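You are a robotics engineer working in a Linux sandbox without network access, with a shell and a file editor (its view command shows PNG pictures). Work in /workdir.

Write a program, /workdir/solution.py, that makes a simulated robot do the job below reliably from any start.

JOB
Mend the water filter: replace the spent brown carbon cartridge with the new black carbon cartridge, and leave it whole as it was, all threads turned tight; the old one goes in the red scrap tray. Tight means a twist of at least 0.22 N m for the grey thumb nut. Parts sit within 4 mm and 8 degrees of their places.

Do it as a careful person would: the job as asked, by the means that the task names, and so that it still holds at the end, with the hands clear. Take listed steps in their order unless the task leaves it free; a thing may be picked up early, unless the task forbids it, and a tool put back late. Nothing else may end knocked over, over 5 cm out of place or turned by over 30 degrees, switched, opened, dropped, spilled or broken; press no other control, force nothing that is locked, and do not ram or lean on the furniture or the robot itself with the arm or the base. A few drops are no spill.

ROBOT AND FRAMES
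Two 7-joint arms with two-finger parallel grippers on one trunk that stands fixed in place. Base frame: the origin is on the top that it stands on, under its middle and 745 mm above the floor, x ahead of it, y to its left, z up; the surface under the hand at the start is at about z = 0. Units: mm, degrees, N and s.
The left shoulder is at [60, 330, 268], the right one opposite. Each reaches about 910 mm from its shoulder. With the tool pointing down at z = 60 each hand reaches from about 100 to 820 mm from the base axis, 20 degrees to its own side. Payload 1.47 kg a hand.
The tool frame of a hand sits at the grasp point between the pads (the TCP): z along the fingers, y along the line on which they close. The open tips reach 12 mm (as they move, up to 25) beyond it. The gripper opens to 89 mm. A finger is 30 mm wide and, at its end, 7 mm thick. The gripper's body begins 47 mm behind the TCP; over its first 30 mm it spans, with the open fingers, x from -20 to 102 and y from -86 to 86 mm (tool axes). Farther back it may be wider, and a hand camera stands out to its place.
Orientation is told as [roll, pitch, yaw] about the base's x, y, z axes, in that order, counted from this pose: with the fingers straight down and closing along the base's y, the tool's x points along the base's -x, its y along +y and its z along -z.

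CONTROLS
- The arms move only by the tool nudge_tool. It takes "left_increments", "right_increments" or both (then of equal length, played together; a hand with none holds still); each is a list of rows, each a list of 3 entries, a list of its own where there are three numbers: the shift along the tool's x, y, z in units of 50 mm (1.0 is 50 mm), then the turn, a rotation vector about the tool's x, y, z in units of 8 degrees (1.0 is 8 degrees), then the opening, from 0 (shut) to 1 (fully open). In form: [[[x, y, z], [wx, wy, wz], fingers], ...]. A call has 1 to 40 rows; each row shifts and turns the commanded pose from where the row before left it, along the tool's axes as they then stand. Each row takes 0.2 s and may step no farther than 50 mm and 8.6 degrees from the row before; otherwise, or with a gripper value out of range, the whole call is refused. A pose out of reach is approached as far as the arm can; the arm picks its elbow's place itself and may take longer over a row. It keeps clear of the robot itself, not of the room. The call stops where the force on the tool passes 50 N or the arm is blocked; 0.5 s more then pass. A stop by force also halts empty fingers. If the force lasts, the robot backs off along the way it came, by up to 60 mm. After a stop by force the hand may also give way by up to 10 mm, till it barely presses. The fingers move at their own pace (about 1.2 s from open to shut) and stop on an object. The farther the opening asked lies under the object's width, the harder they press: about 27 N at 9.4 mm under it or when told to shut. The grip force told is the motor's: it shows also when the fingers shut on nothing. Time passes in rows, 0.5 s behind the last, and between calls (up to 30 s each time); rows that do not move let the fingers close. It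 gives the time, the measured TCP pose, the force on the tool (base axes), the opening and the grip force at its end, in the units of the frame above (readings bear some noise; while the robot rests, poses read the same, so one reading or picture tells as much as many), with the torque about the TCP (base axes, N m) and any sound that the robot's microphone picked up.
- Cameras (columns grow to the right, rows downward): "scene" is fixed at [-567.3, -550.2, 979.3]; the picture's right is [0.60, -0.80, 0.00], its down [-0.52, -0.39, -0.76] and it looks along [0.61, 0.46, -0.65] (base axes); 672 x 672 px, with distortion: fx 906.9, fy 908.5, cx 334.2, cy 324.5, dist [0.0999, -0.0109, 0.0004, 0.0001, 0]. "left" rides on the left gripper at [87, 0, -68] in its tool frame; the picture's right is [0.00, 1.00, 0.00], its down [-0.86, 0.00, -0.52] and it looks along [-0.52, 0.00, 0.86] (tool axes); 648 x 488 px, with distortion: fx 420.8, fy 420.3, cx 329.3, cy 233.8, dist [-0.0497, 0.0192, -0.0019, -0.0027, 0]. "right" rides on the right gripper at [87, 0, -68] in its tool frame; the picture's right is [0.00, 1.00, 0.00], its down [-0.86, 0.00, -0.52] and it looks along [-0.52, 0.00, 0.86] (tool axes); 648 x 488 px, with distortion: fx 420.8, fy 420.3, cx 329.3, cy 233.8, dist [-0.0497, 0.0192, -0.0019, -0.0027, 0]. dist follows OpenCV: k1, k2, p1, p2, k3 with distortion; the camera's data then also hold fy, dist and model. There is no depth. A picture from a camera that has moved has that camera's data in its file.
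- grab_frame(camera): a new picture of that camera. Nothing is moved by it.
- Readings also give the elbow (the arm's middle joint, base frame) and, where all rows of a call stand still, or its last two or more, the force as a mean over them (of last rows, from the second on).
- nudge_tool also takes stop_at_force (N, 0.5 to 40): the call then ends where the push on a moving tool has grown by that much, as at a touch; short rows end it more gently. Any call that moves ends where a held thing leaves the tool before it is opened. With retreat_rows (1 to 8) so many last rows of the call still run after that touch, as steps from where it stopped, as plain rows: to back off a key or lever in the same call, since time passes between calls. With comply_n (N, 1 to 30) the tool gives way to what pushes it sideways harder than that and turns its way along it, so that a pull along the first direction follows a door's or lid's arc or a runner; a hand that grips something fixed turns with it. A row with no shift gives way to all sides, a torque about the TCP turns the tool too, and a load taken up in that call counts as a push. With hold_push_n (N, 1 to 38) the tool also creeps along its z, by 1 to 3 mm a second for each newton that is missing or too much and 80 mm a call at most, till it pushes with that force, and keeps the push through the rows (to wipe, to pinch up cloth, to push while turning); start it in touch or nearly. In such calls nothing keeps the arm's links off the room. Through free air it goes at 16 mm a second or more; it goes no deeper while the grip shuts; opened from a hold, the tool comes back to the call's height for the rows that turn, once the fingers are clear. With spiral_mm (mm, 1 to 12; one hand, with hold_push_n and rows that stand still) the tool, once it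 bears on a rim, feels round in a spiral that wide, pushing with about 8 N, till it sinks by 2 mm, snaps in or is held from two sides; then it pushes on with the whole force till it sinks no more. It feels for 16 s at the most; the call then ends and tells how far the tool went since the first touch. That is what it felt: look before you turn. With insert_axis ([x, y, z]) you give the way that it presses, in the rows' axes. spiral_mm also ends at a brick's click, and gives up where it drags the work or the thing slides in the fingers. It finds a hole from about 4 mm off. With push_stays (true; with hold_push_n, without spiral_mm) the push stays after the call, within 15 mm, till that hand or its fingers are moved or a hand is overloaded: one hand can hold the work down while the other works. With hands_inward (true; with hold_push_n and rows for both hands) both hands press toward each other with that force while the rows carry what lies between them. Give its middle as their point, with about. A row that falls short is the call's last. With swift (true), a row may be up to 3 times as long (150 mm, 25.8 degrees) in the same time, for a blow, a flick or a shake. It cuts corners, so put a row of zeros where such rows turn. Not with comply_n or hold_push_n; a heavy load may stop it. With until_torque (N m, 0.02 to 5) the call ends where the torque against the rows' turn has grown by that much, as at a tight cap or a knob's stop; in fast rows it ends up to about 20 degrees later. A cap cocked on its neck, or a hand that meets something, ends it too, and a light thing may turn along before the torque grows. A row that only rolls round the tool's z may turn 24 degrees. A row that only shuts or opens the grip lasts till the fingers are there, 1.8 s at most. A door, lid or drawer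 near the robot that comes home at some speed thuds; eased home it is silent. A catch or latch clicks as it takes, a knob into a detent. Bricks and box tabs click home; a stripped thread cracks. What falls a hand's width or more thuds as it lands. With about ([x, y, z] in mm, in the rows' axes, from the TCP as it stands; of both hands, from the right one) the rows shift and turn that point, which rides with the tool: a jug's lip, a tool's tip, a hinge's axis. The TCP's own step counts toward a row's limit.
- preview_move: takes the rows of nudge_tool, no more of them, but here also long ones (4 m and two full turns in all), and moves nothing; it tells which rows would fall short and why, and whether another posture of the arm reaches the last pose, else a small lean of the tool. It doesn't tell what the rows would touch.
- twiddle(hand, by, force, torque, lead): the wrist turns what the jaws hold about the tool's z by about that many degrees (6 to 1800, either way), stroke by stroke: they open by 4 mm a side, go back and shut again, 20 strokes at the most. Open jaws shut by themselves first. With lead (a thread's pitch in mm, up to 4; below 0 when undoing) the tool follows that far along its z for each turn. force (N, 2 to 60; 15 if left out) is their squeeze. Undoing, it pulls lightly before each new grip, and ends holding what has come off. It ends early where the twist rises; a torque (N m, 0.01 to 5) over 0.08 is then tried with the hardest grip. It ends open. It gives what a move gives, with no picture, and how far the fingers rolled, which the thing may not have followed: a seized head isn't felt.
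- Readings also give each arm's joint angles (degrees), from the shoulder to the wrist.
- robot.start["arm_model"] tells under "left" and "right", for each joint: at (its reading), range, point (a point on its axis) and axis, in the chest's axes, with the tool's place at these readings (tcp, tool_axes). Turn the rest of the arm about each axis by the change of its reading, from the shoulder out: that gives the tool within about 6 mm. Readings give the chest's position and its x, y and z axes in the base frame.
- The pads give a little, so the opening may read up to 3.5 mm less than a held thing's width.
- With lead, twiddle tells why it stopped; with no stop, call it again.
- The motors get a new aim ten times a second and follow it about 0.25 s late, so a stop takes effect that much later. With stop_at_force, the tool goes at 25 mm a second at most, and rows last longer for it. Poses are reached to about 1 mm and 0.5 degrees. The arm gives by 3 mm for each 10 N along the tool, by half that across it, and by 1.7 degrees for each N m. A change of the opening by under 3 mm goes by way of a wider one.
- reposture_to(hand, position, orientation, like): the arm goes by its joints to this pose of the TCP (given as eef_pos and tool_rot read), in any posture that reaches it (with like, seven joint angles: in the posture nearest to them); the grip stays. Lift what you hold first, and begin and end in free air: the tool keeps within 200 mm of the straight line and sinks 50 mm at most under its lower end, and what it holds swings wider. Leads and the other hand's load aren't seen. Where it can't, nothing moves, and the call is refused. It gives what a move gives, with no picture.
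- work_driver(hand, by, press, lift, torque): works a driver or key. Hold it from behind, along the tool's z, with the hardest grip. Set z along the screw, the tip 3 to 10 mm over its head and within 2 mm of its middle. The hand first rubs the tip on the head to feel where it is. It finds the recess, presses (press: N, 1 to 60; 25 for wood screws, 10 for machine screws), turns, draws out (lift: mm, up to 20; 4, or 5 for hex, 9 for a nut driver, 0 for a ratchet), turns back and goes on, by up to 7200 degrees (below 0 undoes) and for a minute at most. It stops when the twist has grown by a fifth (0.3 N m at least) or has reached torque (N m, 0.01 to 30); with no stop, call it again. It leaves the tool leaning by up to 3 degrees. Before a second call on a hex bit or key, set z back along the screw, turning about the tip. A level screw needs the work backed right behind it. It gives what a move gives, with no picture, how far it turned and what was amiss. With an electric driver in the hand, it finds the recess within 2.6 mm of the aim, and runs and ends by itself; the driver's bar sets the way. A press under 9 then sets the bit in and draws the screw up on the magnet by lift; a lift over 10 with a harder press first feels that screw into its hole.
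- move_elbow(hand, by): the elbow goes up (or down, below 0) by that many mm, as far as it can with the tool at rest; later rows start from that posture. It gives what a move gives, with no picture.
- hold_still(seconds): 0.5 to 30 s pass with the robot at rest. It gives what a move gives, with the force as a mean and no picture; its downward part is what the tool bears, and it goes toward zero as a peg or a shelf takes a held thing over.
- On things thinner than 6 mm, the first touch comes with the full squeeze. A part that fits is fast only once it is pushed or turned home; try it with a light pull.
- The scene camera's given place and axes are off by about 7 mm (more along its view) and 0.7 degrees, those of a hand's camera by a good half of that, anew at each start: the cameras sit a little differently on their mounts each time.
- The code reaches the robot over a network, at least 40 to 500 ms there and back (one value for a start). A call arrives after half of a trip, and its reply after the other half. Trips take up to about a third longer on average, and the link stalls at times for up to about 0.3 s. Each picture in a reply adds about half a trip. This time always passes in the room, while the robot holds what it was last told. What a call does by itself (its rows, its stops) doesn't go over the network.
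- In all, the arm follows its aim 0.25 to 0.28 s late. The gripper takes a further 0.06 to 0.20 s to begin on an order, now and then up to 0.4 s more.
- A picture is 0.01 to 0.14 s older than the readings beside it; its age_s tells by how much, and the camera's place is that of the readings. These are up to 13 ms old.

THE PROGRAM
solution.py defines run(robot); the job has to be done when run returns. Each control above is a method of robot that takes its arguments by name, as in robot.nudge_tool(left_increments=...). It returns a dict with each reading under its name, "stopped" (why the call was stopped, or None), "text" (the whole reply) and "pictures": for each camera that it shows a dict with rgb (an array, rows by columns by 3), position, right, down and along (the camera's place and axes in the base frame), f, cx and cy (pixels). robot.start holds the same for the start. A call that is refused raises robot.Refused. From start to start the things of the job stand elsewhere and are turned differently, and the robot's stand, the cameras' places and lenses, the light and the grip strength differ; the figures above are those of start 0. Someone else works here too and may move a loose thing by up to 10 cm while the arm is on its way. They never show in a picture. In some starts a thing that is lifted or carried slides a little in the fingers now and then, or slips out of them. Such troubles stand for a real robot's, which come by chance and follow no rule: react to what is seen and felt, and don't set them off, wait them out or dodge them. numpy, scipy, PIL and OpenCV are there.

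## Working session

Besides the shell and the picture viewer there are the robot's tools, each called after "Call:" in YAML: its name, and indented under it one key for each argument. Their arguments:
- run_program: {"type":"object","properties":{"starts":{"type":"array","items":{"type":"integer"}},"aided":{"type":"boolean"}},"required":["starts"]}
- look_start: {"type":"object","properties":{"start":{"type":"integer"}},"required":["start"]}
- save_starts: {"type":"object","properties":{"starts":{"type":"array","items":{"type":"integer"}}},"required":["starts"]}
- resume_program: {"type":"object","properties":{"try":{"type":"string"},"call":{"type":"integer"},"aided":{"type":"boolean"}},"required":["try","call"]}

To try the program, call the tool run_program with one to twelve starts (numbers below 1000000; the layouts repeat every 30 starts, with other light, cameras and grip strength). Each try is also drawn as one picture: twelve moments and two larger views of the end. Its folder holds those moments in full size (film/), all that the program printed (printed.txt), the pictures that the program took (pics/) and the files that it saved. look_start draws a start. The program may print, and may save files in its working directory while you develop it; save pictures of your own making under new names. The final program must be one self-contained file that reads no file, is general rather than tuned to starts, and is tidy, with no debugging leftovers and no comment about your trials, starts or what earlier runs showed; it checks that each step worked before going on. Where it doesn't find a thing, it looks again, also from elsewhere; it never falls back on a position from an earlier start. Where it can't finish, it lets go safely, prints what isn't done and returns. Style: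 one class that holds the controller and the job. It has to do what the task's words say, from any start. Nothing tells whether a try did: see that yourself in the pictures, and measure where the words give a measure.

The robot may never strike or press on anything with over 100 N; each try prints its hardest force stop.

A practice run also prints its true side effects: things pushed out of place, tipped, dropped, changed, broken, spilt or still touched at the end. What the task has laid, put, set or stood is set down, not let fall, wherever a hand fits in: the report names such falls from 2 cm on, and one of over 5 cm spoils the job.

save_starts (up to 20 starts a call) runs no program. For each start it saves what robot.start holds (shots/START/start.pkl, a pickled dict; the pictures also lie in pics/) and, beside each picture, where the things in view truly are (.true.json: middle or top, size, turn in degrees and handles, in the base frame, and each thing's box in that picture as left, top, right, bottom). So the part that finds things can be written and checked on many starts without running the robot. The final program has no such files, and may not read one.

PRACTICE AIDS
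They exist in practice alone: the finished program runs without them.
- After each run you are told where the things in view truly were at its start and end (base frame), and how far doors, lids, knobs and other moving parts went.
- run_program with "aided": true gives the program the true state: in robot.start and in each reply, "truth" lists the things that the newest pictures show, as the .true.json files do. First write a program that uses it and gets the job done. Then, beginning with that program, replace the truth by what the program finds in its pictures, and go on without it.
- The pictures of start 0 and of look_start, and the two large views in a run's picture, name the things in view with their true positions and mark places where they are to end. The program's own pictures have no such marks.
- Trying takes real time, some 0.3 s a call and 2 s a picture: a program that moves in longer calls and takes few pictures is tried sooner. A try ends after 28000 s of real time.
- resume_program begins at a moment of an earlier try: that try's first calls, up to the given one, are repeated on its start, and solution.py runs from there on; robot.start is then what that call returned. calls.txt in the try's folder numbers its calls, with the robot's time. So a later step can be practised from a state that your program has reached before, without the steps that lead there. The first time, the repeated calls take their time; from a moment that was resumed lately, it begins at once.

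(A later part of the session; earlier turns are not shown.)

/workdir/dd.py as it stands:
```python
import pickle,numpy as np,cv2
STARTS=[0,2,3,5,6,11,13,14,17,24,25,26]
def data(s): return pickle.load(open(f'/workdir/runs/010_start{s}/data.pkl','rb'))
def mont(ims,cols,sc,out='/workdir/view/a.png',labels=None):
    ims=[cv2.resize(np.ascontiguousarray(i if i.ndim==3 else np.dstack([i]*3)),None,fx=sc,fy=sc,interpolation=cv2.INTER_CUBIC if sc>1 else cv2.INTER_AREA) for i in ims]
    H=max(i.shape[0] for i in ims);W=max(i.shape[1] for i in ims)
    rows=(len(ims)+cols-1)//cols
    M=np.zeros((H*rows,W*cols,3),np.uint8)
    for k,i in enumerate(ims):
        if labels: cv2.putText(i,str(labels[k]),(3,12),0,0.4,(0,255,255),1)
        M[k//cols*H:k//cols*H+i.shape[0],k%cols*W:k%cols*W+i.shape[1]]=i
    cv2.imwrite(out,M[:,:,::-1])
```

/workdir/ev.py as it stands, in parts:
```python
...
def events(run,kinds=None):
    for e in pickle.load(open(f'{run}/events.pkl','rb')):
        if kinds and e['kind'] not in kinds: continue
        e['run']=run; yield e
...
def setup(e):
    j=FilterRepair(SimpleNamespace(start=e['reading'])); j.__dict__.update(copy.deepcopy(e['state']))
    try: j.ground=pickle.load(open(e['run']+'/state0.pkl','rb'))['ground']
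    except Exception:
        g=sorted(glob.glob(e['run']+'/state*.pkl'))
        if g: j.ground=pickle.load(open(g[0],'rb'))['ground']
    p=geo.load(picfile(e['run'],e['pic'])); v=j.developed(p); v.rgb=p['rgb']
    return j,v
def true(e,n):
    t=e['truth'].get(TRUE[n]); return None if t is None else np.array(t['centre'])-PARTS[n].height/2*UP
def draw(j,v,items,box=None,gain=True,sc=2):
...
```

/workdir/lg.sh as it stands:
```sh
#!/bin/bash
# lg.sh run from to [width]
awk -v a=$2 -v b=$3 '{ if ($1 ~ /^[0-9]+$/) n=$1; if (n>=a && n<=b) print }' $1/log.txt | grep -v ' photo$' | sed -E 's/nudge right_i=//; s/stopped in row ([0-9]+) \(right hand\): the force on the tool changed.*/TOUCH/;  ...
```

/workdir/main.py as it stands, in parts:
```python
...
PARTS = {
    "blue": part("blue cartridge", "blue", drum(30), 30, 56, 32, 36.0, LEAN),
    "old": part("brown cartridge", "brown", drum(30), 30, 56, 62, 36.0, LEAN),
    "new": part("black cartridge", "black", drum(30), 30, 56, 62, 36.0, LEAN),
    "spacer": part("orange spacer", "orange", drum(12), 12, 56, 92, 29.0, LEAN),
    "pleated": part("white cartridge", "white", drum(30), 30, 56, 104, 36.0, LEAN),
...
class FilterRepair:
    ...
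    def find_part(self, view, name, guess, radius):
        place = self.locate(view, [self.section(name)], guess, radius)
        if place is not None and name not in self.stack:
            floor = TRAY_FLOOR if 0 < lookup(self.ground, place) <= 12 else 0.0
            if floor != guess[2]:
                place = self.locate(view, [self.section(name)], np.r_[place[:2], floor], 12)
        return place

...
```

View /workdir/view/a.png

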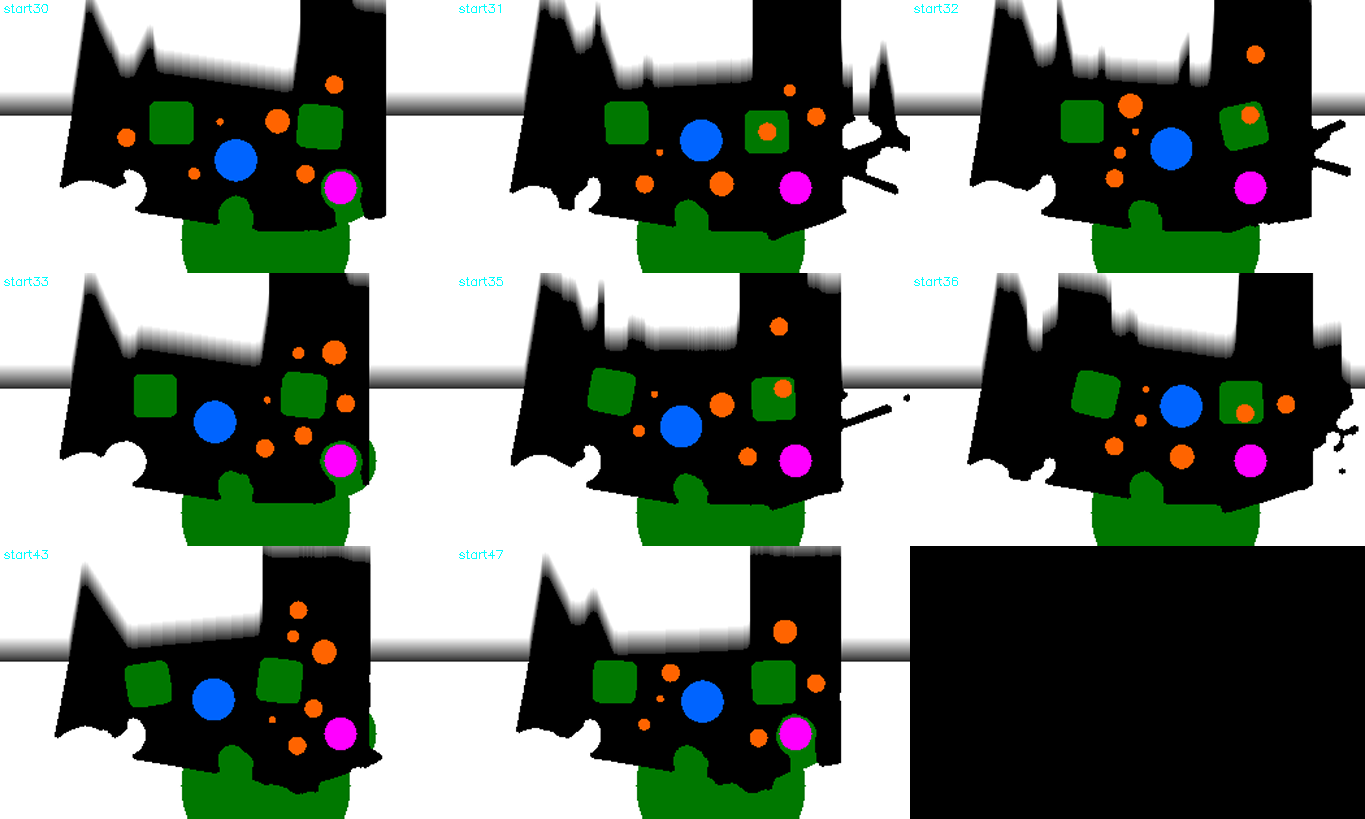

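```bash
cd /workdir && grep leaflet truth_all.txt | awk '{print $4,$5,$10}' | tr '\n' ' '; python3 - <<'E'
from dd import *
import glob
ims=[cv2.imread(glob.glob(f'shots/{s}/pics/*scene.png')[0])[:,:,::-1] for s in range(30)]
mont(ims,6,0.37,labels=list(range(30)))
E
```

```text
[478.0, 9.0, -99.0 [469.0, 9.0, -87.0 [478.0, -5.0, -94.0 [474.0, 107.0, -99.0 [498.0, 16.0, -90.0 [495.0, 50.0, -90.0 [495.0, -86.0, -99.0 [499.0, 15.0, -94.0 [478.0, 70.0, -83.0 [442.0, 80.0, -96.0 [502.0, 33.0, -91.0 [492.0, -18.0, -91.0 [474.0, 68.0, -98.0 [438.0, 119.0, -84.0 [465.0, 68.0, -89.0 [485.0, 29.0, -100.0 [475.0, 10.0, -94.0 [407.0, 21.0, -88.0 [439.0, 86.0, -92.0 [469.0, -10.0, -82.0 [492.0, -5.0, -98.0 [479.0, -12.0, -91.0 [463.0, -29.0, -94.0 [492.0, 105.0, -88.0 [426.0, -27.0, -85.0 [428.0, -67.0, -90.0 [412.0, 127.0, -85.0 [485.0, -27.0, -91.0 [496.0, -11.0, -101.0 [455.0, -63.0, -88.0 
```

View /workdir/view/a.png

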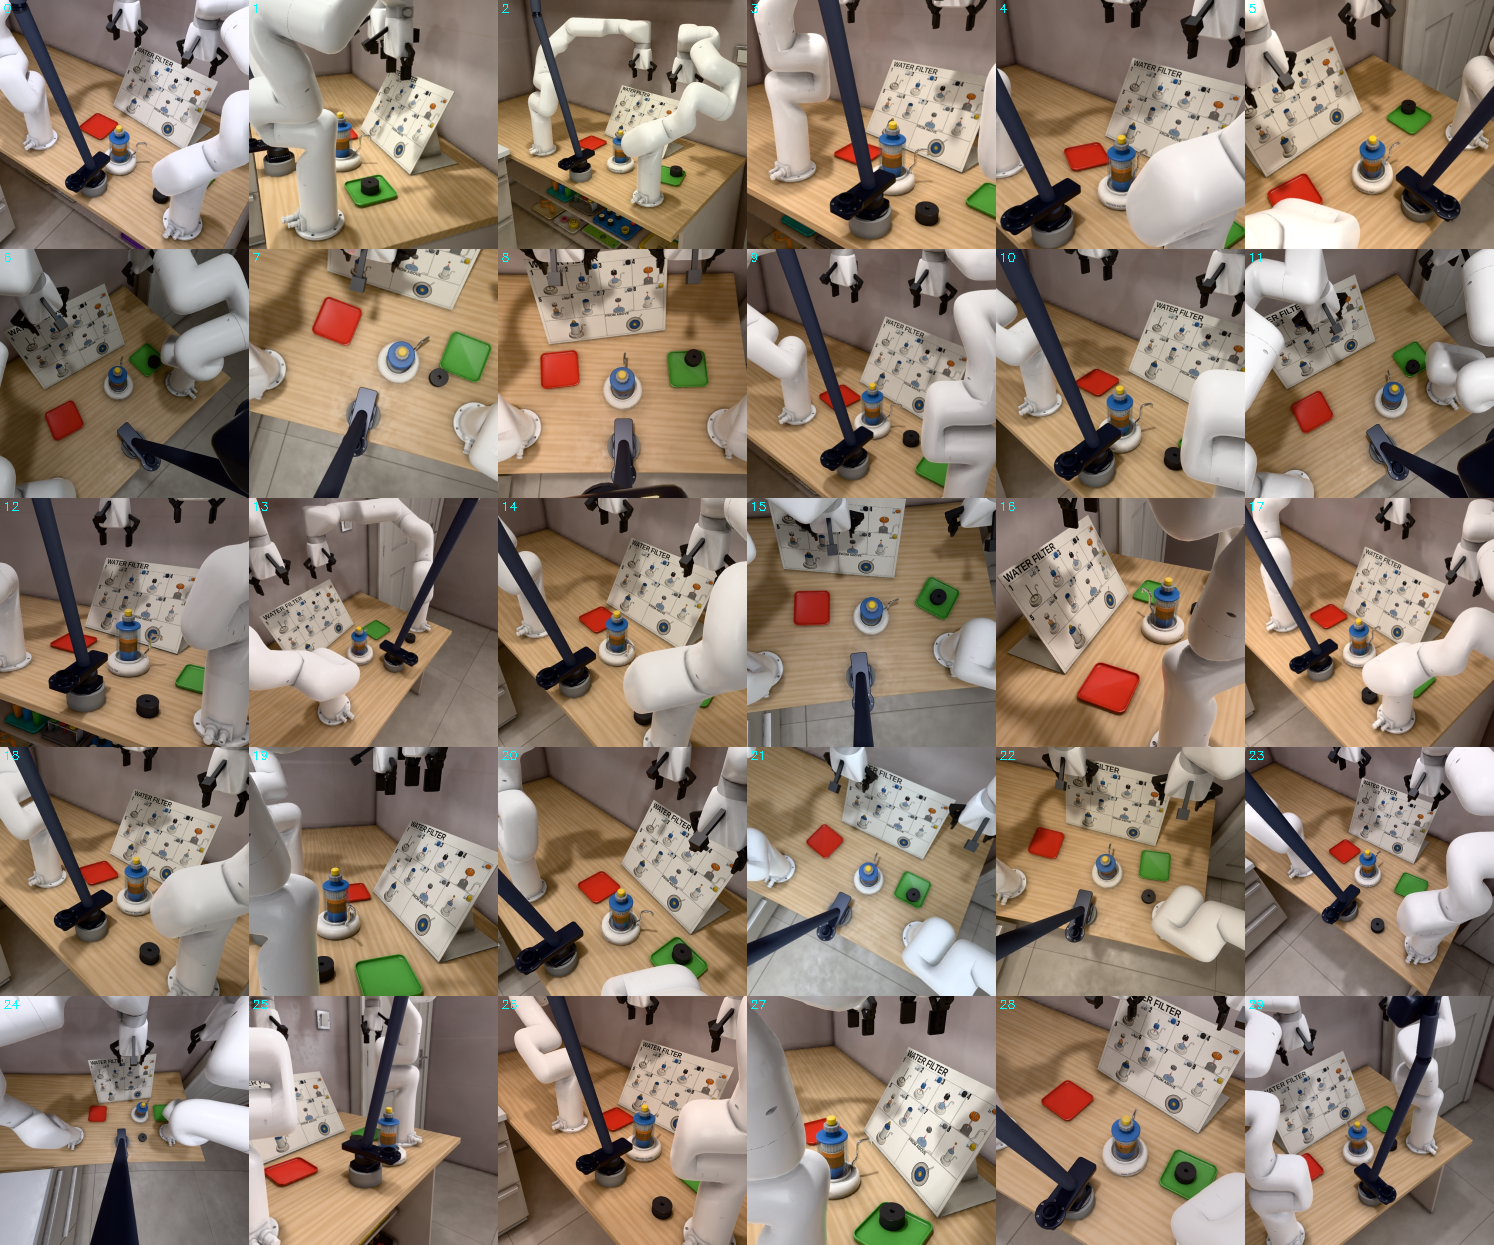

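```bash
cd /workdir && for s in 32 33 35 36; do echo == $s; grep -E "HOLD|HELPED|SLID" runs/012_start$s/log.txt | sed -E 's/ +/ /g' | cut -c1-130; done; grep -B2 HELPED runs/012_start3[356]/log.txt | grep -E "PART|FILTER" | cut -c1-200
```

```text
== 32
 HOLD cap prior [231.5 23.5 38.6] fit [231. 22.6 38. ] true [231. 23. 39.] tilt 0 lean -0.0
 HOLD nut prior [166.5 71.6 40.8] fit [167.9 70.5 38.7] true [166. 72. 41.] tilt 0 lean 0.2
 HOLD housing prior [310.2 41.4 40.5] fit [309.6 40.3 40.4] true [310. 42. 41.] tilt 0 lean -0.9
 HOLD pleated prior [88.3 86.8 40.2] fit [82.8 80. 40.3] true [89. 87. 40.] tilt 0 lean 36.3
 HOLD spacer prior [ 470.4 -343.2 39.3] fit [ 470.8 -343.6 39.4] true [ 470. -344. 40.] tilt 1 lean 35.1
 HOLD old prior [263.6 186.9 42.9] fit [264.2 184.6 42.5] true [264. 187. 43.] tilt 0 lean 34.7
 HOLD new prior [179.9 -86.8 197.4] fit [178.7 -87.3 196.7] true [181. -86. 197.] tilt 0 lean 34.3
 HOLD spacer prior [180.3 -86.1 198.8] fit [180. -86.1 198.9] true [181. -86. 199.] tilt 1 lean 34.9
 HOLD pleated prior [178.7 -86.3 199.5] fit [168.9 -89.5 196.3] true [179. -86. 199.] tilt 0 lean 29.0
 HOLD housing prior [179.3 -85.4 199.9] fit [178.3 -87. 200. ] true [179. -86. 200.] tilt 0 lean -0.7
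 HOLD nut prior [181.6 -85.3 200.8] fit [181. -86.3 200. ] true [182. -85. 201.] tilt 0 lean 0.4
 HOLD cap prior [178.1 -87.4 200.9] fit [177.8 -87.8 200.7] true [178. -87. 201.] tilt 0 lean -0.3
== 33
 HOLD cap prior [ 247.7 -104.2 40.9] fit [ 246.3 -106.3 39.3] true [ 248. -104. 41.] tilt 0 lean 0.1
 HOLD nut prior [ 390.7 -200.9 40.1] fit [ 390.7 -200.9 40.1] true [ 391. -201. 40.] tilt 0 lean -0.2
 HOLD housing prior [ 488.3 -215.3 40.2] fit [ 487. -215.5 40.5] true [ 489. -215. 40.] tilt 0 lean -1.0
 HOLD housing prior [ 393.1 -311.2 40.9] fit [ 392.7 -311.1 41. ] true [ 394. -311. 41.] tilt 0 lean -0.7
 HOLD pleated prior [ 137.7 -214.9 41.2] fit [ 134. -223.9 40.8] true [ 138. -216. 41.] tilt 0 lean 36.5
 HOLD spacer prior [ 236. -345.4 35.2] fit [ 236. -347.7 34.8] true [ 236. -346. 35.] tilt 2 lean 35.2
 HOLD old prior [262. 239.5 43.9] fit [261.7 240.4 43.9] true [262. 239. 44.] tilt 0 lean 34.6
 HOLD new prior [180.4 56. 199.9] fit [177. 56.6 199.4] true [179. 57. 200.] tilt 0 lean 34.6
 HOLD spacer prior [181.2 54.9 199.1] fit [181.5 54.5 198.8] true [182. 55. 199.] tilt 0 lean 35.3
 HOLD pleated prior [181.1 53.5 200.5] fit [178.2 53.4 201.2] true [182. 53. 201.] tilt 1 lean 29.8
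 HOLD housing prior [179. 55. 199.5] fit [179.1 53.3 199.6] true [179. 55. 199.] tilt 0 lean -0.6
 HELPED
 HOLD nut prior [179.4 55.5 200.5] fit [178.9 53.1 199.4] true [179. 55. 200.] tilt 1 lean 0.1
 HOLD cap prior [179.3 54.7 198.9] fit [179.1 52.8 197.5] true [179. 55. 199.] tilt 0 lean -0.1
== 35
 HOLD cap prior [265.5 104.5 40.9] fit [264.7 103.7 40.5] true [266. 105. 41.] tilt 0 lean -0.1
 HOLD nut prior [151.9 151.5 37.5] fit [146.4 145.8 32.3] true [151. 151. 38.] tilt 0 lean 0.2
 HOLD housing prior [ 232.5 -103.5 40. ] fit [ 230.9 -104.4 40.3] true [ 232. -104. 40.] tilt 0 lean -0.5
 HELPED
 HOLD pleated prior [ 72.5 -183.9 39.9] fit [ 69.6 -193.6 39.3] true [ 72. -184. 40.] tilt 0 lean 36.1
 HOLD spacer prior [ 471.2 -280.3 39.9] fit [ 470.9 -280.5 35.2] true [ 471. -280. 35.] tilt 3 lean 35.8
 HOLD old prior [270.6 239.2 42.2] fit [270. 240. 42.] true [271. 239. 42.] tilt 1 lean 34.9
 HOLD new prior [163.2 22.1 197. ] fit [162.6 21.8 196.9] true [163. 23. 197.] tilt 0 lean 34.8
 HOLD spacer prior [165.3 20.4 201.5] fit [164.6 19.4 200.9] true [165. 20. 201.] tilt 1 lean 35.6
 HELPED
 HOLD pleated prior [164.9 18.3 200.2] fit [167.4 21.4 199.8] true [165. 19. 200.] tilt 0 lean 31.9
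 HOLD housing prior [163.7 18.8 199. ] fit [163. 17.6 199.5] true [164. 19. 199.] tilt 0 lean -1.5
 HOLD housing prior [166.3 21.8 199.5] fit [163.6 14.4 200.2] true [166. 19. 200.] tilt 3 lean -4.6
 SLID [-0.3 -2.8 0.5]
 HOLD housing prior [165.2 19.2 199.9] fit [162.5 13.8 200.1] true [165. 19. 200.] tilt 4 lean -5.1
 HOLD housing prior [164.9 19.1 199.7] fit [162.4 13.7 200.1] true [164. 19. 200.] tilt 4 lean -5.1
== 36
 HOLD cap prior [280.7 -7.6 39.9] fit [280.6 -8.6 39.2] true [281. -8. 40.] tilt 1 lean -0.2
 HOLD nut prior [184.7 7. 40.5] fit [184.7 7. 40.5] true [185. 8. 41.] tilt 0 lean -0.3
 HOLD housing prior [ 71.8 -119.6 38.7] fit [ 71.8 -120.8 39.2] true [ 72. -119. 39.] tilt 0 lean -0.8
 HELPED
 HOLD pleated prior [104.3 88.6 40.8] fit [102.4 85.8 40.8] true [104. 88. 41.] tilt 0 lean 35.1
 HOLD spacer prior [ 231.7 -440.2 39.9] fit [ 232.2 -440.1 39.8] true [ 232. -440. 40.] tilt 0 lean 35.5
 HOLD old prior [265.5 147.5 43.1] fit [264.9 147.3 42.9] true [266. 147. 43.] tilt 0 lean 34.7
 HOLD new prior [ 228. -117.1 198.7] fit [ 229.2 -119.9 198.3] true [ 228. -118. 199.] tilt 0 lean 33.8
 HOLD spacer prior [ 228.1 -117.4 198.9] fit [ 228.7 -118.6 198.6] true [ 228. -118. 199.] tilt 0 lean 34.9
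 HOLD pleated prior [ 228.2 -116.5 198.9] fit [ 228.2 -116.5 198.9] true [ 228. -117. 199.] tilt 0 lean 35.0
 HOLD housing prior [ 228.9 -115.5 198.4] fit [ 229.8 -114.7 199.2] true [ 229. -116. 199.] tilt 0 lean 0.7
 HOLD nut prior [ 227.7 -116.9 198.8] fit [ 227.7 -116.9 198.8] true [ 228. -117. 199.] tilt 0 lean -0.1
 HOLD cap prior [ 228.2 -115.7 198.9] fit [ 228.6 -115.9 198.9] true [ 228. -116. 199.] tilt 0 lean 0.5
runs/012_start33/log.txt-  PART nut [ 386.9 -203.     0. ] true [ 392. -200.    0.] guess [ 391.5 -200.6    0. ]
runs/012_start35/log.txt-  PART pleated None true [166.  22. 104.] guess [164.9  20.9 104. ]
runs/012_start35/log.txt-  PART pleated None true [  72. -184.    0.] guess [  72.3 -183.2    0. ]
runs/012_start36/log.txt-  PART pleated None true [ 228. -116.  104.] guess [ 228.1 -115.6  104. ]
```

```bash
cd /workdir && grep STEP runs/012_start36/log.txt | tr '\n' ' '; n=$(grep "STEP 11" runs/012_start36/log.txt | awk '{print $NF}'); ./lg.sh runs/012_start36 $((n-28)) $((n+40)) 210 | sed -E 's/ q\[[^]]*\]//'
```

```text
=== STEP 0 cap park call 36 === STEP 1 nut park call 57 === STEP 2 housing park call 117 === STEP 3 pleated park call 137 === STEP 4 spacer park call 157 === STEP 5 old scrap call 177 === STEP 6 new install call 202 === STEP 7 spacer install call 227 === STEP 8 pleated install call 251 === STEP 9 housing install call 273 === STEP 10 nut install call 296 === STEP 11 cap install call 376 348 t=527/1119 1 p[226.6,-116.1,182.4] r[0,0,97] F[0.0,-0.3,-0.1] T-0.03 w48.5 
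349 t=530/1122 12 p[226.7,-116.5,182.7] r[0,0,7] F[-1.2,0.2,-1.3] T0.0 w48.5 
350 t=532/1127 1 p[226.8,-117.0,182.4] r[0,0,7] F[0.4,-0.5,0.3] T0.01 w36.9 
351 t=537/1162 40 until_t=0.1 p[226.9,-116.8,182.0] r[0,0,-125] F[3.2,0.0,-0.6] T-0.07 w36.9 stopped in row 24 (right hand): the torque grew by the amount asked; the commanded pose is
352 t=538/1168 3 stop_at=15.0 p[226.9,-116.8,182.0] r[0,0,-125] F[1.3,0.3,-0.8] T-0.07 w36.9 TOUCH
353 t=540/1175 4 p[226.9,-116.8,182.0] r[0,0,-125] F[-0.7,-1.4,1.1] T-0.04 w36.9 
354 t=541/1180 1 p[226.9,-116.8,182.0] r[0,0,-128] F[0.2,0.4,-0.4] T0.13 w36.9 
355 t=542/1187 4 p[226.9,-116.8,182.0] r[0,0,-128] F[0.3,1.6,0.2] T0.07 w36.9 
356 t=543/1192 1 p[226.9,-116.8,182.0] r[0,0,-131] F[1.2,-0.9,-0.3] T0.15 w36.9 
357 t=545/1199 4 p[226.9,-116.8,182.0] r[0,0,-131] F[-0.1,1.0,-0.4] T0.12 w36.9 
358 t=546/1204 1 p[226.9,-116.8,182.0] r[0,0,-134] F[0.9,-0.2,0.0] T0.19 w36.9 
359 t=547/1211 4 p[226.9,-116.8,182.0] r[0,0,-134] F[-1.1,-0.6,0.2] T0.23 w36.9 
360 t=548/1216 1 p[227.0,-116.9,182.0] r[0,0,-137] F[0.9,0.6,1.8] T0.29 w36.9 
361 t=549/1223 4 p[227.0,-116.8,182.0] r[0,0,-137] F[-0.1,-1.2,1.2] T0.1 w36.9 
362 t=550/1228 1 p[227.0,-116.8,182.0] r[0,0,-139] F[0.7,-0.1,0.6] T0.3 w36.9 
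363 t=552/1235 4 p[227.0,-116.8,182.0] r[0,0,-140] F[2.0,0.2,0.1] T0.1 w36.9 
364 t=552/1240 1 p[227.0,-116.8,181.9] r[0,0,-142] F[0.3,0.5,-0.3] T0.36 w36.9 
365 t=554/1247 4 p[227.0,-116.9,181.9] r[0,0,-143] F[0.9,-0.6,-0.6] T0.1 w36.9 
366 t=555/1251 1 p[226.9,-116.9,181.9] r[0,0,-145] F[0.7,0.3,0.5] T0.39 w36.9 
367 t=556/1259 4 p[226.9,-116.9,181.9] r[0,0,-146] F[0.2,0.2,0.0] T0.19 w36.9 
368 t=557/1263 1 p[226.9,-116.9,181.9] r[0,0,-148] F[0.3,-1.2,0.0] T0.47 w36.9 
369 t=559/1270 4 p[226.9,-117.0,181.9] r[0,0,-148] F[-0.2,0.1,1.7] T0.38 w36.9 
370 t=560/1274 1 p[227.0,-117.3,181.9] r[0,0,-149] F[2.5,3.2,-6.2] T0.02 w36.9 
371 t=561/1281 1 p[227.0,-117.3,181.9] r[0,0,-149] F[0.1,-1.3,-0.4] T0.03 w56.0 
372 t=562/1282 3 p[226.6,-116.9,215.2] r[0,0,-149] F[-0.2,-1.9,-1.2] T0.01 w56.0 
374 t=564/1284 5 p[228.3,-116.6,250.1] r[0,0,-158] F[-0.2,0.1,0.0] T-0.02 w88.8 
375 t=565/1285 1 p[228.3,-116.7,249.9] r[0,0,-158] F[-0.3,-0.3,0.2] T-0.02 w88.8 
 FILTER nut [ 227.5 -116.9 0. ] blue [ 227. -117. 32.] base [238.0,-121.0,91.0] -107.0
=== STEP 11 cap install call 376
378 t=568/1290 9 p[278.9,-8.3,87.1] r[0,-1,-124] F[-0.4,1.4,-0.4] T0.0 w69.8 
379 t=569/1291 1 p[279.0,-9.1,87.1] r[0,-1,-124] F[0.2,-0.3,-0.4] T-0.01 w69.8 
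 PART cap [280.4 -7.1 0. ] true [280. -7. 0.] guess [279.9 -7.7 0. ]
381 t=571/1295 3 p[279.2,-9.3,48.4] r[0,-1,-124] F[0.2,-0.5,-0.3] T-0.01 w40.2 
382 t=572/1296 1 p[280.2,-7.0,49.6] r[0,-1,-124] F[0.2,-0.4,0.1] T-0.02 w40.2 
383 t=573/1297 5 stop_at=4.0 p[280.2,-7.2,28.3] r[0,-1,-124] F[-0.8,0.0,-0.2] T-0.03 w40.2 
384 t=575/1300 1 p[280.2,-7.3,28.2] r[0,-1,-124] F[0.2,0.8,0.3] T-0.02 w21.9 
385 t=576/1302 3 p[279.4,-6.8,53.4] r[0,-1,-124] F[-0.9,-0.1,-0.9] T-0.01 w21.9 
387 t=579/1307 11 p[227.9,-116.0,227.2] r[0,0,-128] F[0.1,-0.8,-0.2] T-0.01 w21.9 
388 t=580/1309 1 p[228.0,-116.0,227.1] r[0,0,-128] F[0.1,0.0,-0.2] T0.0 w21.9 
 fit [ 0.21 0.43 -0.03 -0.12] [[0.64]]
 HOLD cap prior [ 228.2 -115.7 198.9] fit [ 228.6 -115.9 198.9] true [ 228. -116. 199.] tilt 0 lean 0.5
 fit [ 0.19 -0.95] [[0.41]]
 INPLACE True
390 t=581/1312 2 p[226.8,-116.4,216.0] r[0,0,-128] F[-0.1,0.6,0.5] T-0.02 w21.9 
391 t=582/1313 1 p[226.9,-116.3,215.6] r[0,0,-128] F[0.0,0.0,0.1] T-0.01 w21.9 
392 t=583/1315 1 p[227.3,-117.4,214.7] r[0,0,-128] F[-0.6,0.4,0.3] T0.03 w21.9 
393 t=584/1319 4 stop_at=3.0 p[227.1,-117.3,207.5] r[0,0,-128] F[0.2,-0.9,-0.2] T-0.02 w21.9 TOUCH
394 t=590/1344 5 hold_pu=14.0 spiral_=4.0 p[226.7,-117.7,200.1] r[0,-1,-128] F[-0.2,-0.4,0.5] T0.0 w21.9 the right tool went since the first touch: [-0.5,-0.3,-0.9] | heard: snap | st
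395 t=591/1347 1 p[226.7,-117.7,200.1] r[0,-1,-128] F[-0.8,0.6,-0.8] T-0.02 w40.0 
396 t=592/1349 3 p[226.7,-117.9,230.2] r[0,-1,-128] F[-0.4,-0.3,0.3] T0.0 w40.0 
398 t=594/1351 4 p[227.8,-116.4,250.4] r[0,-1,-128] F[0.1,-0.2,0.4] T-0.01 w88.6 
399 t=595/1352 1 p[227.7,-116.4,250.3] r[0,-1,-128] F[0.0,0.2,-0.1] T0.01 w88.6 
 FILTER cap [ 227.5 -117.7 0. ] blue [ 227. -117. 32.] base [238.0,-121.0,91.0] -107.0
```

```bash
cd /workdir && for s in 32 33 36; do echo == $s; grep -E "^  FILTER" runs/012_start$s/log.txt | awk '{printf "%s:%s ", $2, $NF}'; echo; python3 - <<E
from ev import *
out=[]
for e in events('runs/012_start$s',['filter']):
    t=e['truth']; out.append((e['state']['stack'][-1],t.get('grey thumb nut',{}).get('yaw'),t.get('grey thumb nut',{}).get('centre',[0]*3)[2],t.get('clear filter housing',{}).get('yaw')))
print(out[:2],out[-2:])
E
done; for s in 32 33; do n=$(grep "STEP 11" runs/012_start$s/log.txt | awk '{print $NF}'); ./lg.sh runs/012_start$s $((n-30)) $((n-4)) 210 | sed -E 's/ q\[[^]]*\]//' | awk '{print $1,$3,$4,$5,$6,$7,$8,$9}' | cut -c1-100; done;  ./lg.sh runs/012_start36 394 394 600; ./lg.sh runs/012_start36 57 72 200 | sed -E 's/ q\[[^]]*\]//'
```

```text
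== 32
cap:-70.0 nut:-70.0 housing:-70.0 pleated:-70.0 spacer:-70.0 old:-70.0 blue:-70.0 new:-70.0 spacer:-70.0 pleated:-70.0 housing:-70.0 nut:-71.0 cap:-71.0 
[('cap', -70.0, 163.0, -70.0), ('nut', -70.0, 163.0, -70.0)] [('nut', -87.0, 163.0, -71.0), ('cap', -87.0, 163.0, -71.0)]
== 33
cap:-108.0 nut:-108.0 housing:-108.0 pleated:-108.0 spacer:-108.0 old:-108.0 blue:-108.0 new:-108.0 spacer:-108.0 pleated:-108.0 housing:-108.0 nut:-108.0 cap:-108.0 
[('cap', -108.0, 163.0, -108.0), ('nut', -108.0, 163.0, -108.0)] [('nut', -124.0, 163.0, -129.0), ('cap', -124.0, 163.0, -129.0)]
== 36
cap:-106.0 nut:-106.0 housing:-106.0 pleated:-106.0 spacer:-106.0 old:-106.0 blue:-106.0 new:-106.0 spacer:-106.0 pleated:-106.0 housing:-106.0 nut:-107.0 cap:-107.0 
[('cap', -106.0, 163.0, -106.0), ('nut', -106.0, 163.0, -106.0)] [('nut', -134.0, 163.0, -107.0), ('cap', -134.0, 163.0, -107.0)]
377 12 until_t=0.15 p[180.1,-87.0,183.1] r[0,0,108] F[-1.0,-5.0,2.7] T0.01 w36.9
378 1 p[180.1,-86.7,183.0] r[0,0,109] F[-0.5,0.6,0.1] T-0.02 w48.8 hardest
379 12 p[179.8,-86.3,183.0] r[0,0,19] F[0.4,0.5,-0.1] T0.02 w48.8 hardest
380 1 p[179.8,-86.6,183.0] r[0,0,19] F[-0.5,-1.0,0.9] T0.04 w36.8 hardest
381 11 until_t=0.15 p[179.5,-86.4,182.0] r[0,0,124] F[2.1,0.3,-0.6] T-0.01 w36.8
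382 3 until_t=0.1 p[179.7,-86.4,181.9] r[0,0,108] F[-1.8,-0.5,-0.5] T0.01 w36.8
383 1 p[179.8,-86.3,181.9] r[0,0,108] F[0.2,0.1,-0.1] T-0.01 w48.8 hardest
384 12 p[178.9,-86.3,181.4] r[0,0,19] F[0.8,0.0,-1.1] T0.02 w48.8 hardest
385 1 p[179.2,-86.7,181.6] r[0,0,19] F[1.1,-2.4,0.6] T-0.02 w37.0 hardest
386 40 until_t=0.1 p[180.2,-86.1,180.7] r[0,0,-114] F[1.8,-0.7,0.1] T-0.11 w37.0
387 3 stop_at=15.0 p[180.1,-86.1,180.7] r[0,0,-114] F[0.9,2.1,-0.3] T-0.06 w37.0
388 4 p[180.2,-86.1,180.7] r[0,0,-114] F[0.3,1.4,0.3] T-0.02 w37.0 hardest
389 1 p[180.2,-86.1,180.7] r[0,0,-117] F[0.8,0.4,0.2] T0.12 w37.0 hardest
390 4 p[180.2,-86.1,180.7] r[0,0,-117] F[-0.2,0.6,-0.5] T0.08 w37.0 hardest
391 1 p[180.2,-86.1,180.7] r[0,0,-120] F[-1.1,-0.8,-0.2] T0.2 w37.0 hardest
392 4 p[180.2,-86.1,180.7] r[0,0,-120] F[-0.8,-2.7,1.6] T0.03 w37.0 hardest
393 1 p[180.2,-86.1,180.7] r[0,0,-123] F[-0.5,-1.5,1.1] T0.22 w37.0 hardest
394 4 p[180.2,-86.1,180.7] r[0,0,-123] F[0.5,-1.8,1.5] T0.07 w37.0 hardest
395 1 p[180.3,-86.1,180.7] r[0,0,-126] F[-0.8,-1.7,3.7] T0.25 w37.0 hardest
396 4 p[180.3,-86.1,180.7] r[0,0,-126] F[-0.7,-1.6,4.3] T0.18 w37.0 hardest
397 1 p[180.3,-86.1,180.7] r[0,0,-129] F[-0.1,-1.0,2.1] T0.36 w37.0 hardest
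398 4 p[180.3,-86.1,180.6] r[0,0,-129] F[0.0,-0.4,3.1] T0.07 w37.0 hardest
399 1 p[180.3,-86.2,180.6] r[0,0,-132] F[1.3,1.0,3.7] T0.41 w37.0 hardest
400 4 p[180.3,-86.2,180.6] r[0,0,-132] F[-0.8,-1.4,3.7] T0.36 w37.0 hardest
401 1 p[180.4,-86.3,180.6] r[0,0,-132] F[3.0,4.0,-6.5] T0.16 w37.0 hardest
402 1 p[180.5,-86.3,180.5] r[0,0,-132] F[-0.3,0.8,-0.3] T-0.01 w56.0 hardest
403 3 p[179.8,-86.7,212.5] r[0,0,-133] F[0.0,-0.4,0.4] T-0.01 w56.0 hardest
381 3 stop_at=15.0 p[178.8,55.3,181.4] r[0,0,-106] F[-0.3,0.4,0.5] T-0.05 w38.0
382 4 p[178.8,55.3,181.4] r[0,0,-106] F[0.5,0.0,0.2] T-0.06 w38.0 hardest
383 1 p[178.8,55.4,181.4] r[0,0,-109] F[-0.2,0.6,1.4] T0.19 w38.0 hardest
384 4 p[178.8,55.4,181.4] r[0,0,-109] F[0.5,0.6,0.0] T0.11 w38.0 hardest
385 1 p[178.7,55.4,181.4] r[0,0,-112] F[0.0,0.4,0.3] T0.17 w38.0 hardest
386 4 p[178.7,55.4,181.4] r[0,0,-112] F[0.6,-0.7,0.2] T0.13 w38.0 hardest
387 1 p[178.7,55.4,181.4] r[0,0,-114] F[-0.2,0.3,-0.4] T0.23 w38.0 hardest
388 4 p[178.7,55.4,181.4] r[0,0,-115] F[1.2,-0.6,0.7] T0.15 w38.0 hardest
389 1 p[178.7,55.4,181.4] r[0,0,-118] F[-0.4,-0.8,-0.3] T0.29 w38.0 hardest
390 4 p[178.7,55.4,181.4] r[0,0,-118] F[0.4,0.1,-0.2] T0.13 w38.0 hardest
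391 1 p[178.6,55.4,181.3] r[0,0,-120] F[-0.1,1.1,0.4] T0.38 w38.0 hardest
392 4 p[178.6,55.4,181.3] r[0,0,-121] F[-0.4,0.3,0.4] T0.19 w38.0 hardest
393 1 p[178.6,55.5,181.3] r[0,0,-123] F[-0.1,0.4,-0.5] T0.4 w38.0 hardest
394 4 p[178.6,55.4,181.3] r[0,0,-124] F[-0.9,-0.2,-0.3] T0.21 w38.0 hardest
395 1 p[178.6,55.5,181.3] r[0,0,-126] F[0.1,0.3,0.7] T0.37 w37.6 hardest
396 4 p[178.6,55.5,181.3] r[0,0,-127] F[0.5,0.4,-0.4] T-0.01 w37.6 hardest
397 1 p[178.6,55.5,181.3] r[0,0,-129] F[-0.9,-0.2,0.1] T0.31 w37.6 hardest
398 4 p[178.6,55.5,181.3] r[0,0,-130] F[-0.6,-0.2,0.4] T0.05 w37.6 hardest
399 1 p[178.5,55.5,181.3] r[0,0,-133] F[0.1,0.5,0.0] T0.2 w37.3 hardest
400 4 p[178.6,55.5,181.3] r[0,0,-133] F[-0.8,0.1,0.5] T-0.16 w37.3 hardest
401 1 p[178.7,55.6,181.3] r[0,0,-135] F[0.4,0.0,-0.1] T0.44 w36.4 hardest
402 4 p[178.7,55.6,181.3] r[0,0,-136] F[0.2,-0.3,-0.1] T0.04 w36.4 hardest
403 1 p[178.7,55.7,181.3] r[0,0,-138] F[0.7,0.0,0.8] T0.3 w36.4 hardest
404 4 p[178.7,55.7,181.3] r[0,0,-138] F[-0.6,-0.2,1.3] T0.44 w36.4 hardest
405 1 p[178.7,55.3,181.4] r[0,0,-139] F[-0.2,3.7,-6.3] T0.14 w36.4 hardest
406 1 p[178.7,55.7,181.3] r[0,0,-139] F[0.2,0.5,1.0] T0.01 w56.1 hardest
407 3 p[179.5,54.8,214.8] r[0,0,-139] F[-0.4,-0.1,0.4] T-0.01 w56.1 hardest
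394 t=590/1344 5 hold_pu=14.0 spiral_=4.0 p[226.7,-117.7,200.1] r[0,-1,-128] F[-0.2,-0.4,0.5] T0.0 w21.9 q[15,-47,33,154,24,70,-22] the right tool went since the first touch: [-0.5,-0.3,-0.9] | heard: snap | stopped in row 5 (right hand): it sank and bears again,or is held from two sides; the commanded pose is now the measured one
57 t=69/122 3 p[280.2,-6.8,58.0] r[0,0,-114] F[0.1,-0.7,0.2] T0.03 w39.8 
=== STEP 1 nut park call 57
59 t=72/126 11 p[229.1,-116.4,249.8] r[0,0,-128] F[0.7,-0.3,-0.5] T0.0 w88.8 
60 t=73/128 1 p[229.0,-116.3,249.8] r[0,0,-128] F[-0.4,-0.9,-0.8] T-0.02 w88.8 
 FILTER nut [ 228.4 -116.5 0. ] blue [ 228. -116. 32.] base [239.0,-119.0,91.0] -106.0
63 t=75/132 3 p[228.4,-116.2,244.1] r[0,0,-128] F[-0.7,0.9,0.1] T-0.02 w69.9 
64 t=76/132 1 p[228.3,-116.1,244.1] r[0,0,-128] F[-0.1,-0.6,0.3] T0.03 w69.9 
 PART nut [ 228.1 -116.4 156. ] true [ 228. -116. 156.] guess [ 228.4 -116.5 156. ]
66 t=78/136 3 p[227.9,-116.1,204.9] r[0,0,-128] F[-0.4,-0.3,-0.2] T-0.03 w56.0 
67 t=80/138 5 stop_at=4.0 p[228.3,-116.0,184.2] r[0,0,-128] F[-0.1,-0.8,0.2] T-0.03 w56.0 
68 t=80/139 1 p[228.1,-116.1,182.8] r[0,0,-128] F[-0.4,0.3,-1.0] T-0.04 w56.0 
69 t=81/140 1 p[228.5,-117.0,184.0] r[0,0,-128] F[-1.1,-0.5,-0.6] T0.0 w56.0 
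70 t=83/144 1 p[227.7,-116.4,184.0] r[0,0,-128] F[-1.6,1.4,0.9] T0.02 w37.6 
```

```bash
cd /workdir && cat > solution.py <<'E'
import numpy as np
def run(robot):
    f=open('log.txt','w')
    G=25/89
    def nut(l):
        t={t['name']:t for t in l.get('truth') or []}
        return [t.get(k,{}).get('yaw') for k in ('grey thumb nut','clear filter housing','water filter base')]
    def P(*a): print(*a,file=f); f.flush()
    def go(rows,tag,**kw):
        l=robot.nudge_tool(right_increments=rows,**kw)
        P(tag,'yaw',l['right_tool_rot'][2],'z',l['right_eef_pos'][2],'T',l['right_ft_torque'][2],'Fz',l['right_ft_force'][2],'w',l['right_gripper_width'],nut(l),l['stopped'] or '',[t for t in l['text'].split('\n') if 'heard' in t])
        return l
    turn=lambda d,g=G:[[0,0,0],[0,0,-d/8],g]   # d>0 undoes
    robot.grab_frame(camera='right')
    go([turn(0)],'start')
    for k in range(12): go([turn(2)],'undo')
    for k in range(21): go([turn(-2)],'tighten')
    for k in range(3): go([turn(0)],'still')
    for k in range(14): go([turn(2)],'undo')
    go([turn(5)]*6,'undo more')
    go([turn(-2)]*40,'push+torque',hold_push_n=12,until_torque=0.3)
    for k in range(3): go([turn(0)],'still')
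    go([turn(-1)]*20,'push+torque',hold_push_n=12,until_torque=0.3)
    go([turn(5)]*12,'undo more')
    l=robot.twiddle(hand='right',by=120,torque=0.3,lead=1.25)
    P(l['text']); P(nut(l))
    robot.grab_frame(camera='right')
    go([turn(0,0.55)],'open')
E
```

```text
(no output)
```

Call:
resume_program:
  try: "012_start36"
  call: 70
  aided: true

```text
start 36: the program ran to its end; ended at 161 s after 62 calls; force stops 0; side effects: none; picture: runs/013_start36/film.png
truly, at the start (base frame, mm): water filter base middle [239.0, -119.0, 91.0], turned -106.0 degrees; blue mineral cartridge middle [228.0, -116.0, 47.0], turned -106.0 degrees; new black carbon cartridge middle [206.0, -312.0, 19.0], turned 147.0 degrees; orange spacer disc middle [228.0, -116.0, 98.0], turned -106.0 degrees; white pleated cartridge middle [228.0, -116.0, 119.0], turned -106.0 degrees; clear filter housing middle [228.0, -116.0, 94.0], turned -106.0 degrees; grey thumb nut middle [228.0, -116.0, 163.0], turned -106.0 degrees; yellow end cap middle [228.0, -116.0, 180.0], turned -106.0 degrees; spent brown carbon cartridge middle [228.0, -116.0, 77.0], turned -106.0 degrees; purifier scrap top [265.0, 148.0, 4.0], turned -103.0 degrees; water filter leaflet middle [495.0, -86.0, 133.0], turned -99.0 degrees; green tray middle [239.0, -302.0, 6.0], turned -89.0 degrees; red scrap tray middle [265.0, 148.0, 6.0], turned -103.0 degrees
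truly, at the end (base frame, mm): water filter base middle [239.0, -120.0, 91.0], turned -107.0 degrees; blue mineral cartridge middle [228.0, -116.0, 47.0], turned -107.0 degrees; new black carbon cartridge middle [206.0, -312.0, 19.0], turned 147.0 degrees; orange spacer disc middle [228.0, -116.0, 98.0], turned -107.0 degrees; white pleated cartridge middle [228.0, -116.0, 119.0], turned -107.0 degrees; clear filter housing middle [228.0, -116.0, 94.0], turned -107.0 degrees; grey thumb nut middle [228.0, -116.0, 163.0], turned -131.0 degrees; yellow end cap middle [280.0, -7.0, 8.0], turned -92.0 degrees; spent brown carbon cartridge middle [228.0, -116.0, 77.0], turned -107.0 degrees; purifier scrap top [265.0, 148.0, 4.0], turned -103.0 degrees; green tray middle [239.0, -302.0, 6.0], turned -89.0 degrees; water filter leaflet middle [495.0, -86.0, 133.0], turned -99.0 degrees; red scrap tray middle [265.0, 148.0, 6.0], turned -103.0 degrees
```

```bash
cd /workdir && cut -c1-220 runs/013_start36/log.txt | sed -E 's/ \[\]$//; s/, -10[67].0, -10[67].0\]/]/' | grep -v -E '^(left_|chest|right_joint|right_elbow)' | awk '{printf "%s%s", $0, (NR%2? "   ||   ":"\n")}'
```

```text
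start yaw -128.3 z 184.0 T 0.04 Fz 0.1 w 37.4 [-106.0]    ||   undo yaw -126.4 z 184.0 T -0.12 Fz -0.1 w 37.4 [-104.0] 
undo yaw -124.3 z 184.0 T 0.04 Fz -0.1 w 37.4 [-102.0]    ||   undo yaw -122.6 z 184.0 T -0.04 Fz -0.2 w 37.4 [-100.0] 
undo yaw -120.3 z 184.0 T -0.06 Fz 1.1 w 37.4 [-98.0]    ||   undo yaw -118.5 z 184.0 T 0.01 Fz 1.3 w 37.4 [-97.0] 
undo yaw -116.5 z 184.0 T -0.05 Fz -0.3 w 37.4 [-95.0]    ||   undo yaw -114.4 z 184.0 T 0.07 Fz -0.3 w 37.4 [-92.0] 
undo yaw -112.5 z 184.0 T -0.02 Fz 0.5 w 37.4 [-91.0]    ||   undo yaw -110.5 z 184.0 T -0.04 Fz 0.1 w 37.4 [-89.0] 
undo yaw -108.4 z 184.1 T -0.02 Fz -0.3 w 37.4 [-87.0]    ||   undo yaw -106.4 z 184.1 T -0.03 Fz 0.6 w 37.4 [-85.0] 
undo yaw -104.5 z 184.1 T -0.04 Fz 0.5 w 37.4 [-83.0]    ||   tighten yaw -106.2 z 184.1 T 0.03 Fz -1.3 w 37.4 [-85.0] 
tighten yaw -108.3 z 184.1 T 0.01 Fz -0.4 w 37.4 [-87.0]    ||   tighten yaw -110.1 z 184.1 T 0.03 Fz 0.9 w 37.4 [-89.0] 
tighten yaw -112.3 z 184.1 T 0.01 Fz 0.1 w 37.4 [-91.0]    ||   tighten yaw -114.1 z 184.0 T 0.01 Fz -0.4 w 37.4 [-93.0] 
tighten yaw -116.1 z 184.0 T 0.05 Fz 0.7 w 37.4 [-95.0]    ||   tighten yaw -118.2 z 184.0 T 0.03 Fz 0.3 w 37.4 [-97.0] 
tighten yaw -120.4 z 184.0 T -0.02 Fz 0.5 w 37.4 [-99.0]    ||   tighten yaw -122.5 z 184.0 T 0.06 Fz 0.4 w 37.4 [-101.0] 
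tighten yaw -124.1 z 184.0 T -0.06 Fz -0.3 w 37.4 [-103.0]    ||   tighten yaw -126.2 z 184.0 T 0.1 Fz -0.8 w 37.4 [-105.0] 
tighten yaw -127.9 z 184.0 T 0.13 Fz -0.3 w 37.4 [-107.0]    ||   tighten yaw -129.9 z 184.0 T 0.16 Fz 1.3 w 37.4 [-109.0] 
tighten yaw -132.1 z 183.9 T 0.19 Fz 0.3 w 37.4 [-111.0]    ||   tighten yaw -133.9 z 183.9 T 0.14 Fz 0.4 w 37.4 [-113.0] 
tighten yaw -135.9 z 183.9 T 0.28 Fz -0.4 w 37.4 [-115.0]    ||   tighten yaw -137.8 z 183.8 T 0.17 Fz 0.6 w 37.4 [-116.0] 
tighten yaw -139.7 z 183.7 T 0.28 Fz 0.5 w 37.4 [-118.0]    ||   tighten yaw -141.9 z 183.6 T 0.27 Fz 0.4 w 37.4 [-120.0] 
tighten yaw -143.8 z 183.7 T 0.36 Fz -0.4 w 37.4 [-122.0]    ||   tighten yaw -145.4 z 183.8 T 0.44 Fz -0.2 w 37.4 [-123.0] 
still yaw -145.9 z 183.9 T 0.16 Fz -1.8 w 37.4 [-123.0]    ||   still yaw -146.0 z 184.0 T 0.27 Fz -0.5 w 37.4 [-123.0] 
still yaw -146.1 z 184.1 T 0.33 Fz -0.5 w 37.4 [-124.0]    ||   undo yaw -144.9 z 184.2 T -0.22 Fz 0.3 w 37.4 [-123.0] 
undo yaw -142.5 z 184.3 T -0.16 Fz -0.7 w 37.4 [-123.0]    ||   undo yaw -140.4 z 184.4 T -0.1 Fz 0.2 w 36.6 [-123.0] 
undo yaw -138.8 z 184.4 T -0.37 Fz -1.6 w 36.6 [-123.0]    ||   undo yaw -137.2 z 184.5 T -0.38 Fz -0.8 w 36.6 [-122.0] 
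undo yaw -134.7 z 184.5 T -0.33 Fz -0.2 w 36.6 [-119.0]    ||   undo yaw -132.9 z 184.5 T -0.28 Fz -1.3 w 36.6 [-118.0] 
undo yaw -130.5 z 184.5 T -0.06 Fz -0.2 w 36.6 [-115.0]    ||   undo yaw -128.7 z 184.5 T -0.13 Fz 2.1 w 36.6 [-114.0] 
undo yaw -126.8 z 184.5 T -0.08 Fz 0.3 w 36.6 [-112.0]    ||   undo yaw -124.8 z 184.5 T -0.08 Fz 2.7 w 36.6 [-110.0] 
undo yaw -122.5 z 184.5 T -0.09 Fz 2.7 w 36.6 [-108.0]    ||   undo yaw -120.4 z 184.5 T -0.13 Fz 2.9 w 36.6 [-106.0] 
undo yaw -118.4 z 184.5 T 0.0 Fz 3.9 w 36.6 [-104.0]    ||   undo more yaw -88.4 z 184.7 T -0.03 Fz 3.8 w 36.6 [-74.0] 
push+torque yaw -131.7 z 184.2 T -0.19 Fz 0.0 w 36.6 [-116.0] stopped in row 23 (right hand): the torque grew by the amount asked; the commanded pose is now the measured one   ||   still yaw -131.5 z 184.2 T 0.1 Fz 0.2 w 36.6 [-116.0] 
still yaw -131.5 z 184.2 T -0.22 Fz -0.1 w 36.6 [-116.0]    ||   still yaw -131.4 z 184.2 T 0.07 Fz -0.4 w 36.6 [-116.0] 
push+torque yaw -132.6 z 184.2 T -0.16 Fz 0.8 w 36.6 [-117.0] stopped in row 3 (right hand): the torque grew by the amount asked; the commanded pose is now the measured one   ||   undo more yaw -72.4 z 184.4 T 0.01 Fz 0.4 w 36.6 [-57.0] 
clock: 159.2   ||   right_eef_pos: [227.7, -116.1, 184.0]
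right_tool_rot: [0.1, -0.3, -145.6]   ||   right_ft_force: [-0.2, -0.5, 0.4]
right_mean force: [-0.44, 0.08, 0.12]   ||   right_ft_torque: [-0.01, 0.01, 0.04]
right_gripper_width: 54.7   ||   right_grip_force: 0.1
fingers rolled: 64.0   ||   strokes: 3
stopped: the twist at the wrist rose to the torque asked for   ||   [-131.0]
open yaw -145.6 z 184.0 T -0.01 Fz 0.1 w 49.0 [-131.0]    ||   
```

```bash
cd /workdir && cat > t7.py <<'E'
from ev import *
from multiprocessing import Pool
import sys
RUNS=sorted(glob.glob('runs/01[12]_*')+glob.glob('runs/01[4-9]_*')+glob.glob('runs/0[2-9]?_*'))
RUNS=[r for r in RUNS if glob.glob(r+'/events.pkl')]
def one(e):
    t=true(e,e['name'])
    if t is None or e['radius']>100: return None
    j,v=setup(e); p=j.find_part(v,e['name'],e['guess'],e['radius'])
    err=None if p is None else np.linalg.norm(p-t)
    im=None
    if err is None or err>1.5:
        im=draw(j,v,[(PARTS[e['name']].rings,t,np.eye(3),(0,255,0))]+([] if p is None else [(PARTS[e['name']].rings,p,np.eye(3),(255,0,0))]),box=(300,260),sc=1)
    return e['name'],e['run'][5:]+':%d'%e['pic'],err,im
if __name__=='__main__':
    E=[e for r in RUNS for e in events(r,['part'])]
    R=[r for r in Pool(4).map(one,E) if r]
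    for n in PARTS:
        a=[r[2] for r in R if r[0]==n]; b=[x for x in a if x is not None]
        if a: print(n,len(a),'none',len(a)-len(b),'mean %.2f max %.2f'%(np.mean(b),np.max(b)))
    bad=[r for r in R if r[3] is not None]
    print([(r[1],r[2]) for r in bad])
    if bad: mont([r[3] for r in bad[:12]],4,1.2,labels=[r[1] for r in bad])
E
nproc; time python3 t7.py
```

```text
2
old 8 none 0 mean 0.82 max 1.37
new 6 none 0 mean 0.78 max 1.08
spacer 14 none 0 mean 0.72 max 1.46
pleated 14 none 3 mean 0.69 max 1.05
housing 14 none 0 mean 0.66 max 0.95
nut 11 none 0 mean 1.08 max 5.92
cap 11 none 0 mean 0.61 max 1.16
[('012_start33:330', np.float64(5.920903014888484)), ('012_start35:152', None), ('012_start35:276', None), ('012_start36:145', None)]
real	0m2.972s
user	0m4.826s
sys	0m0.517s
```

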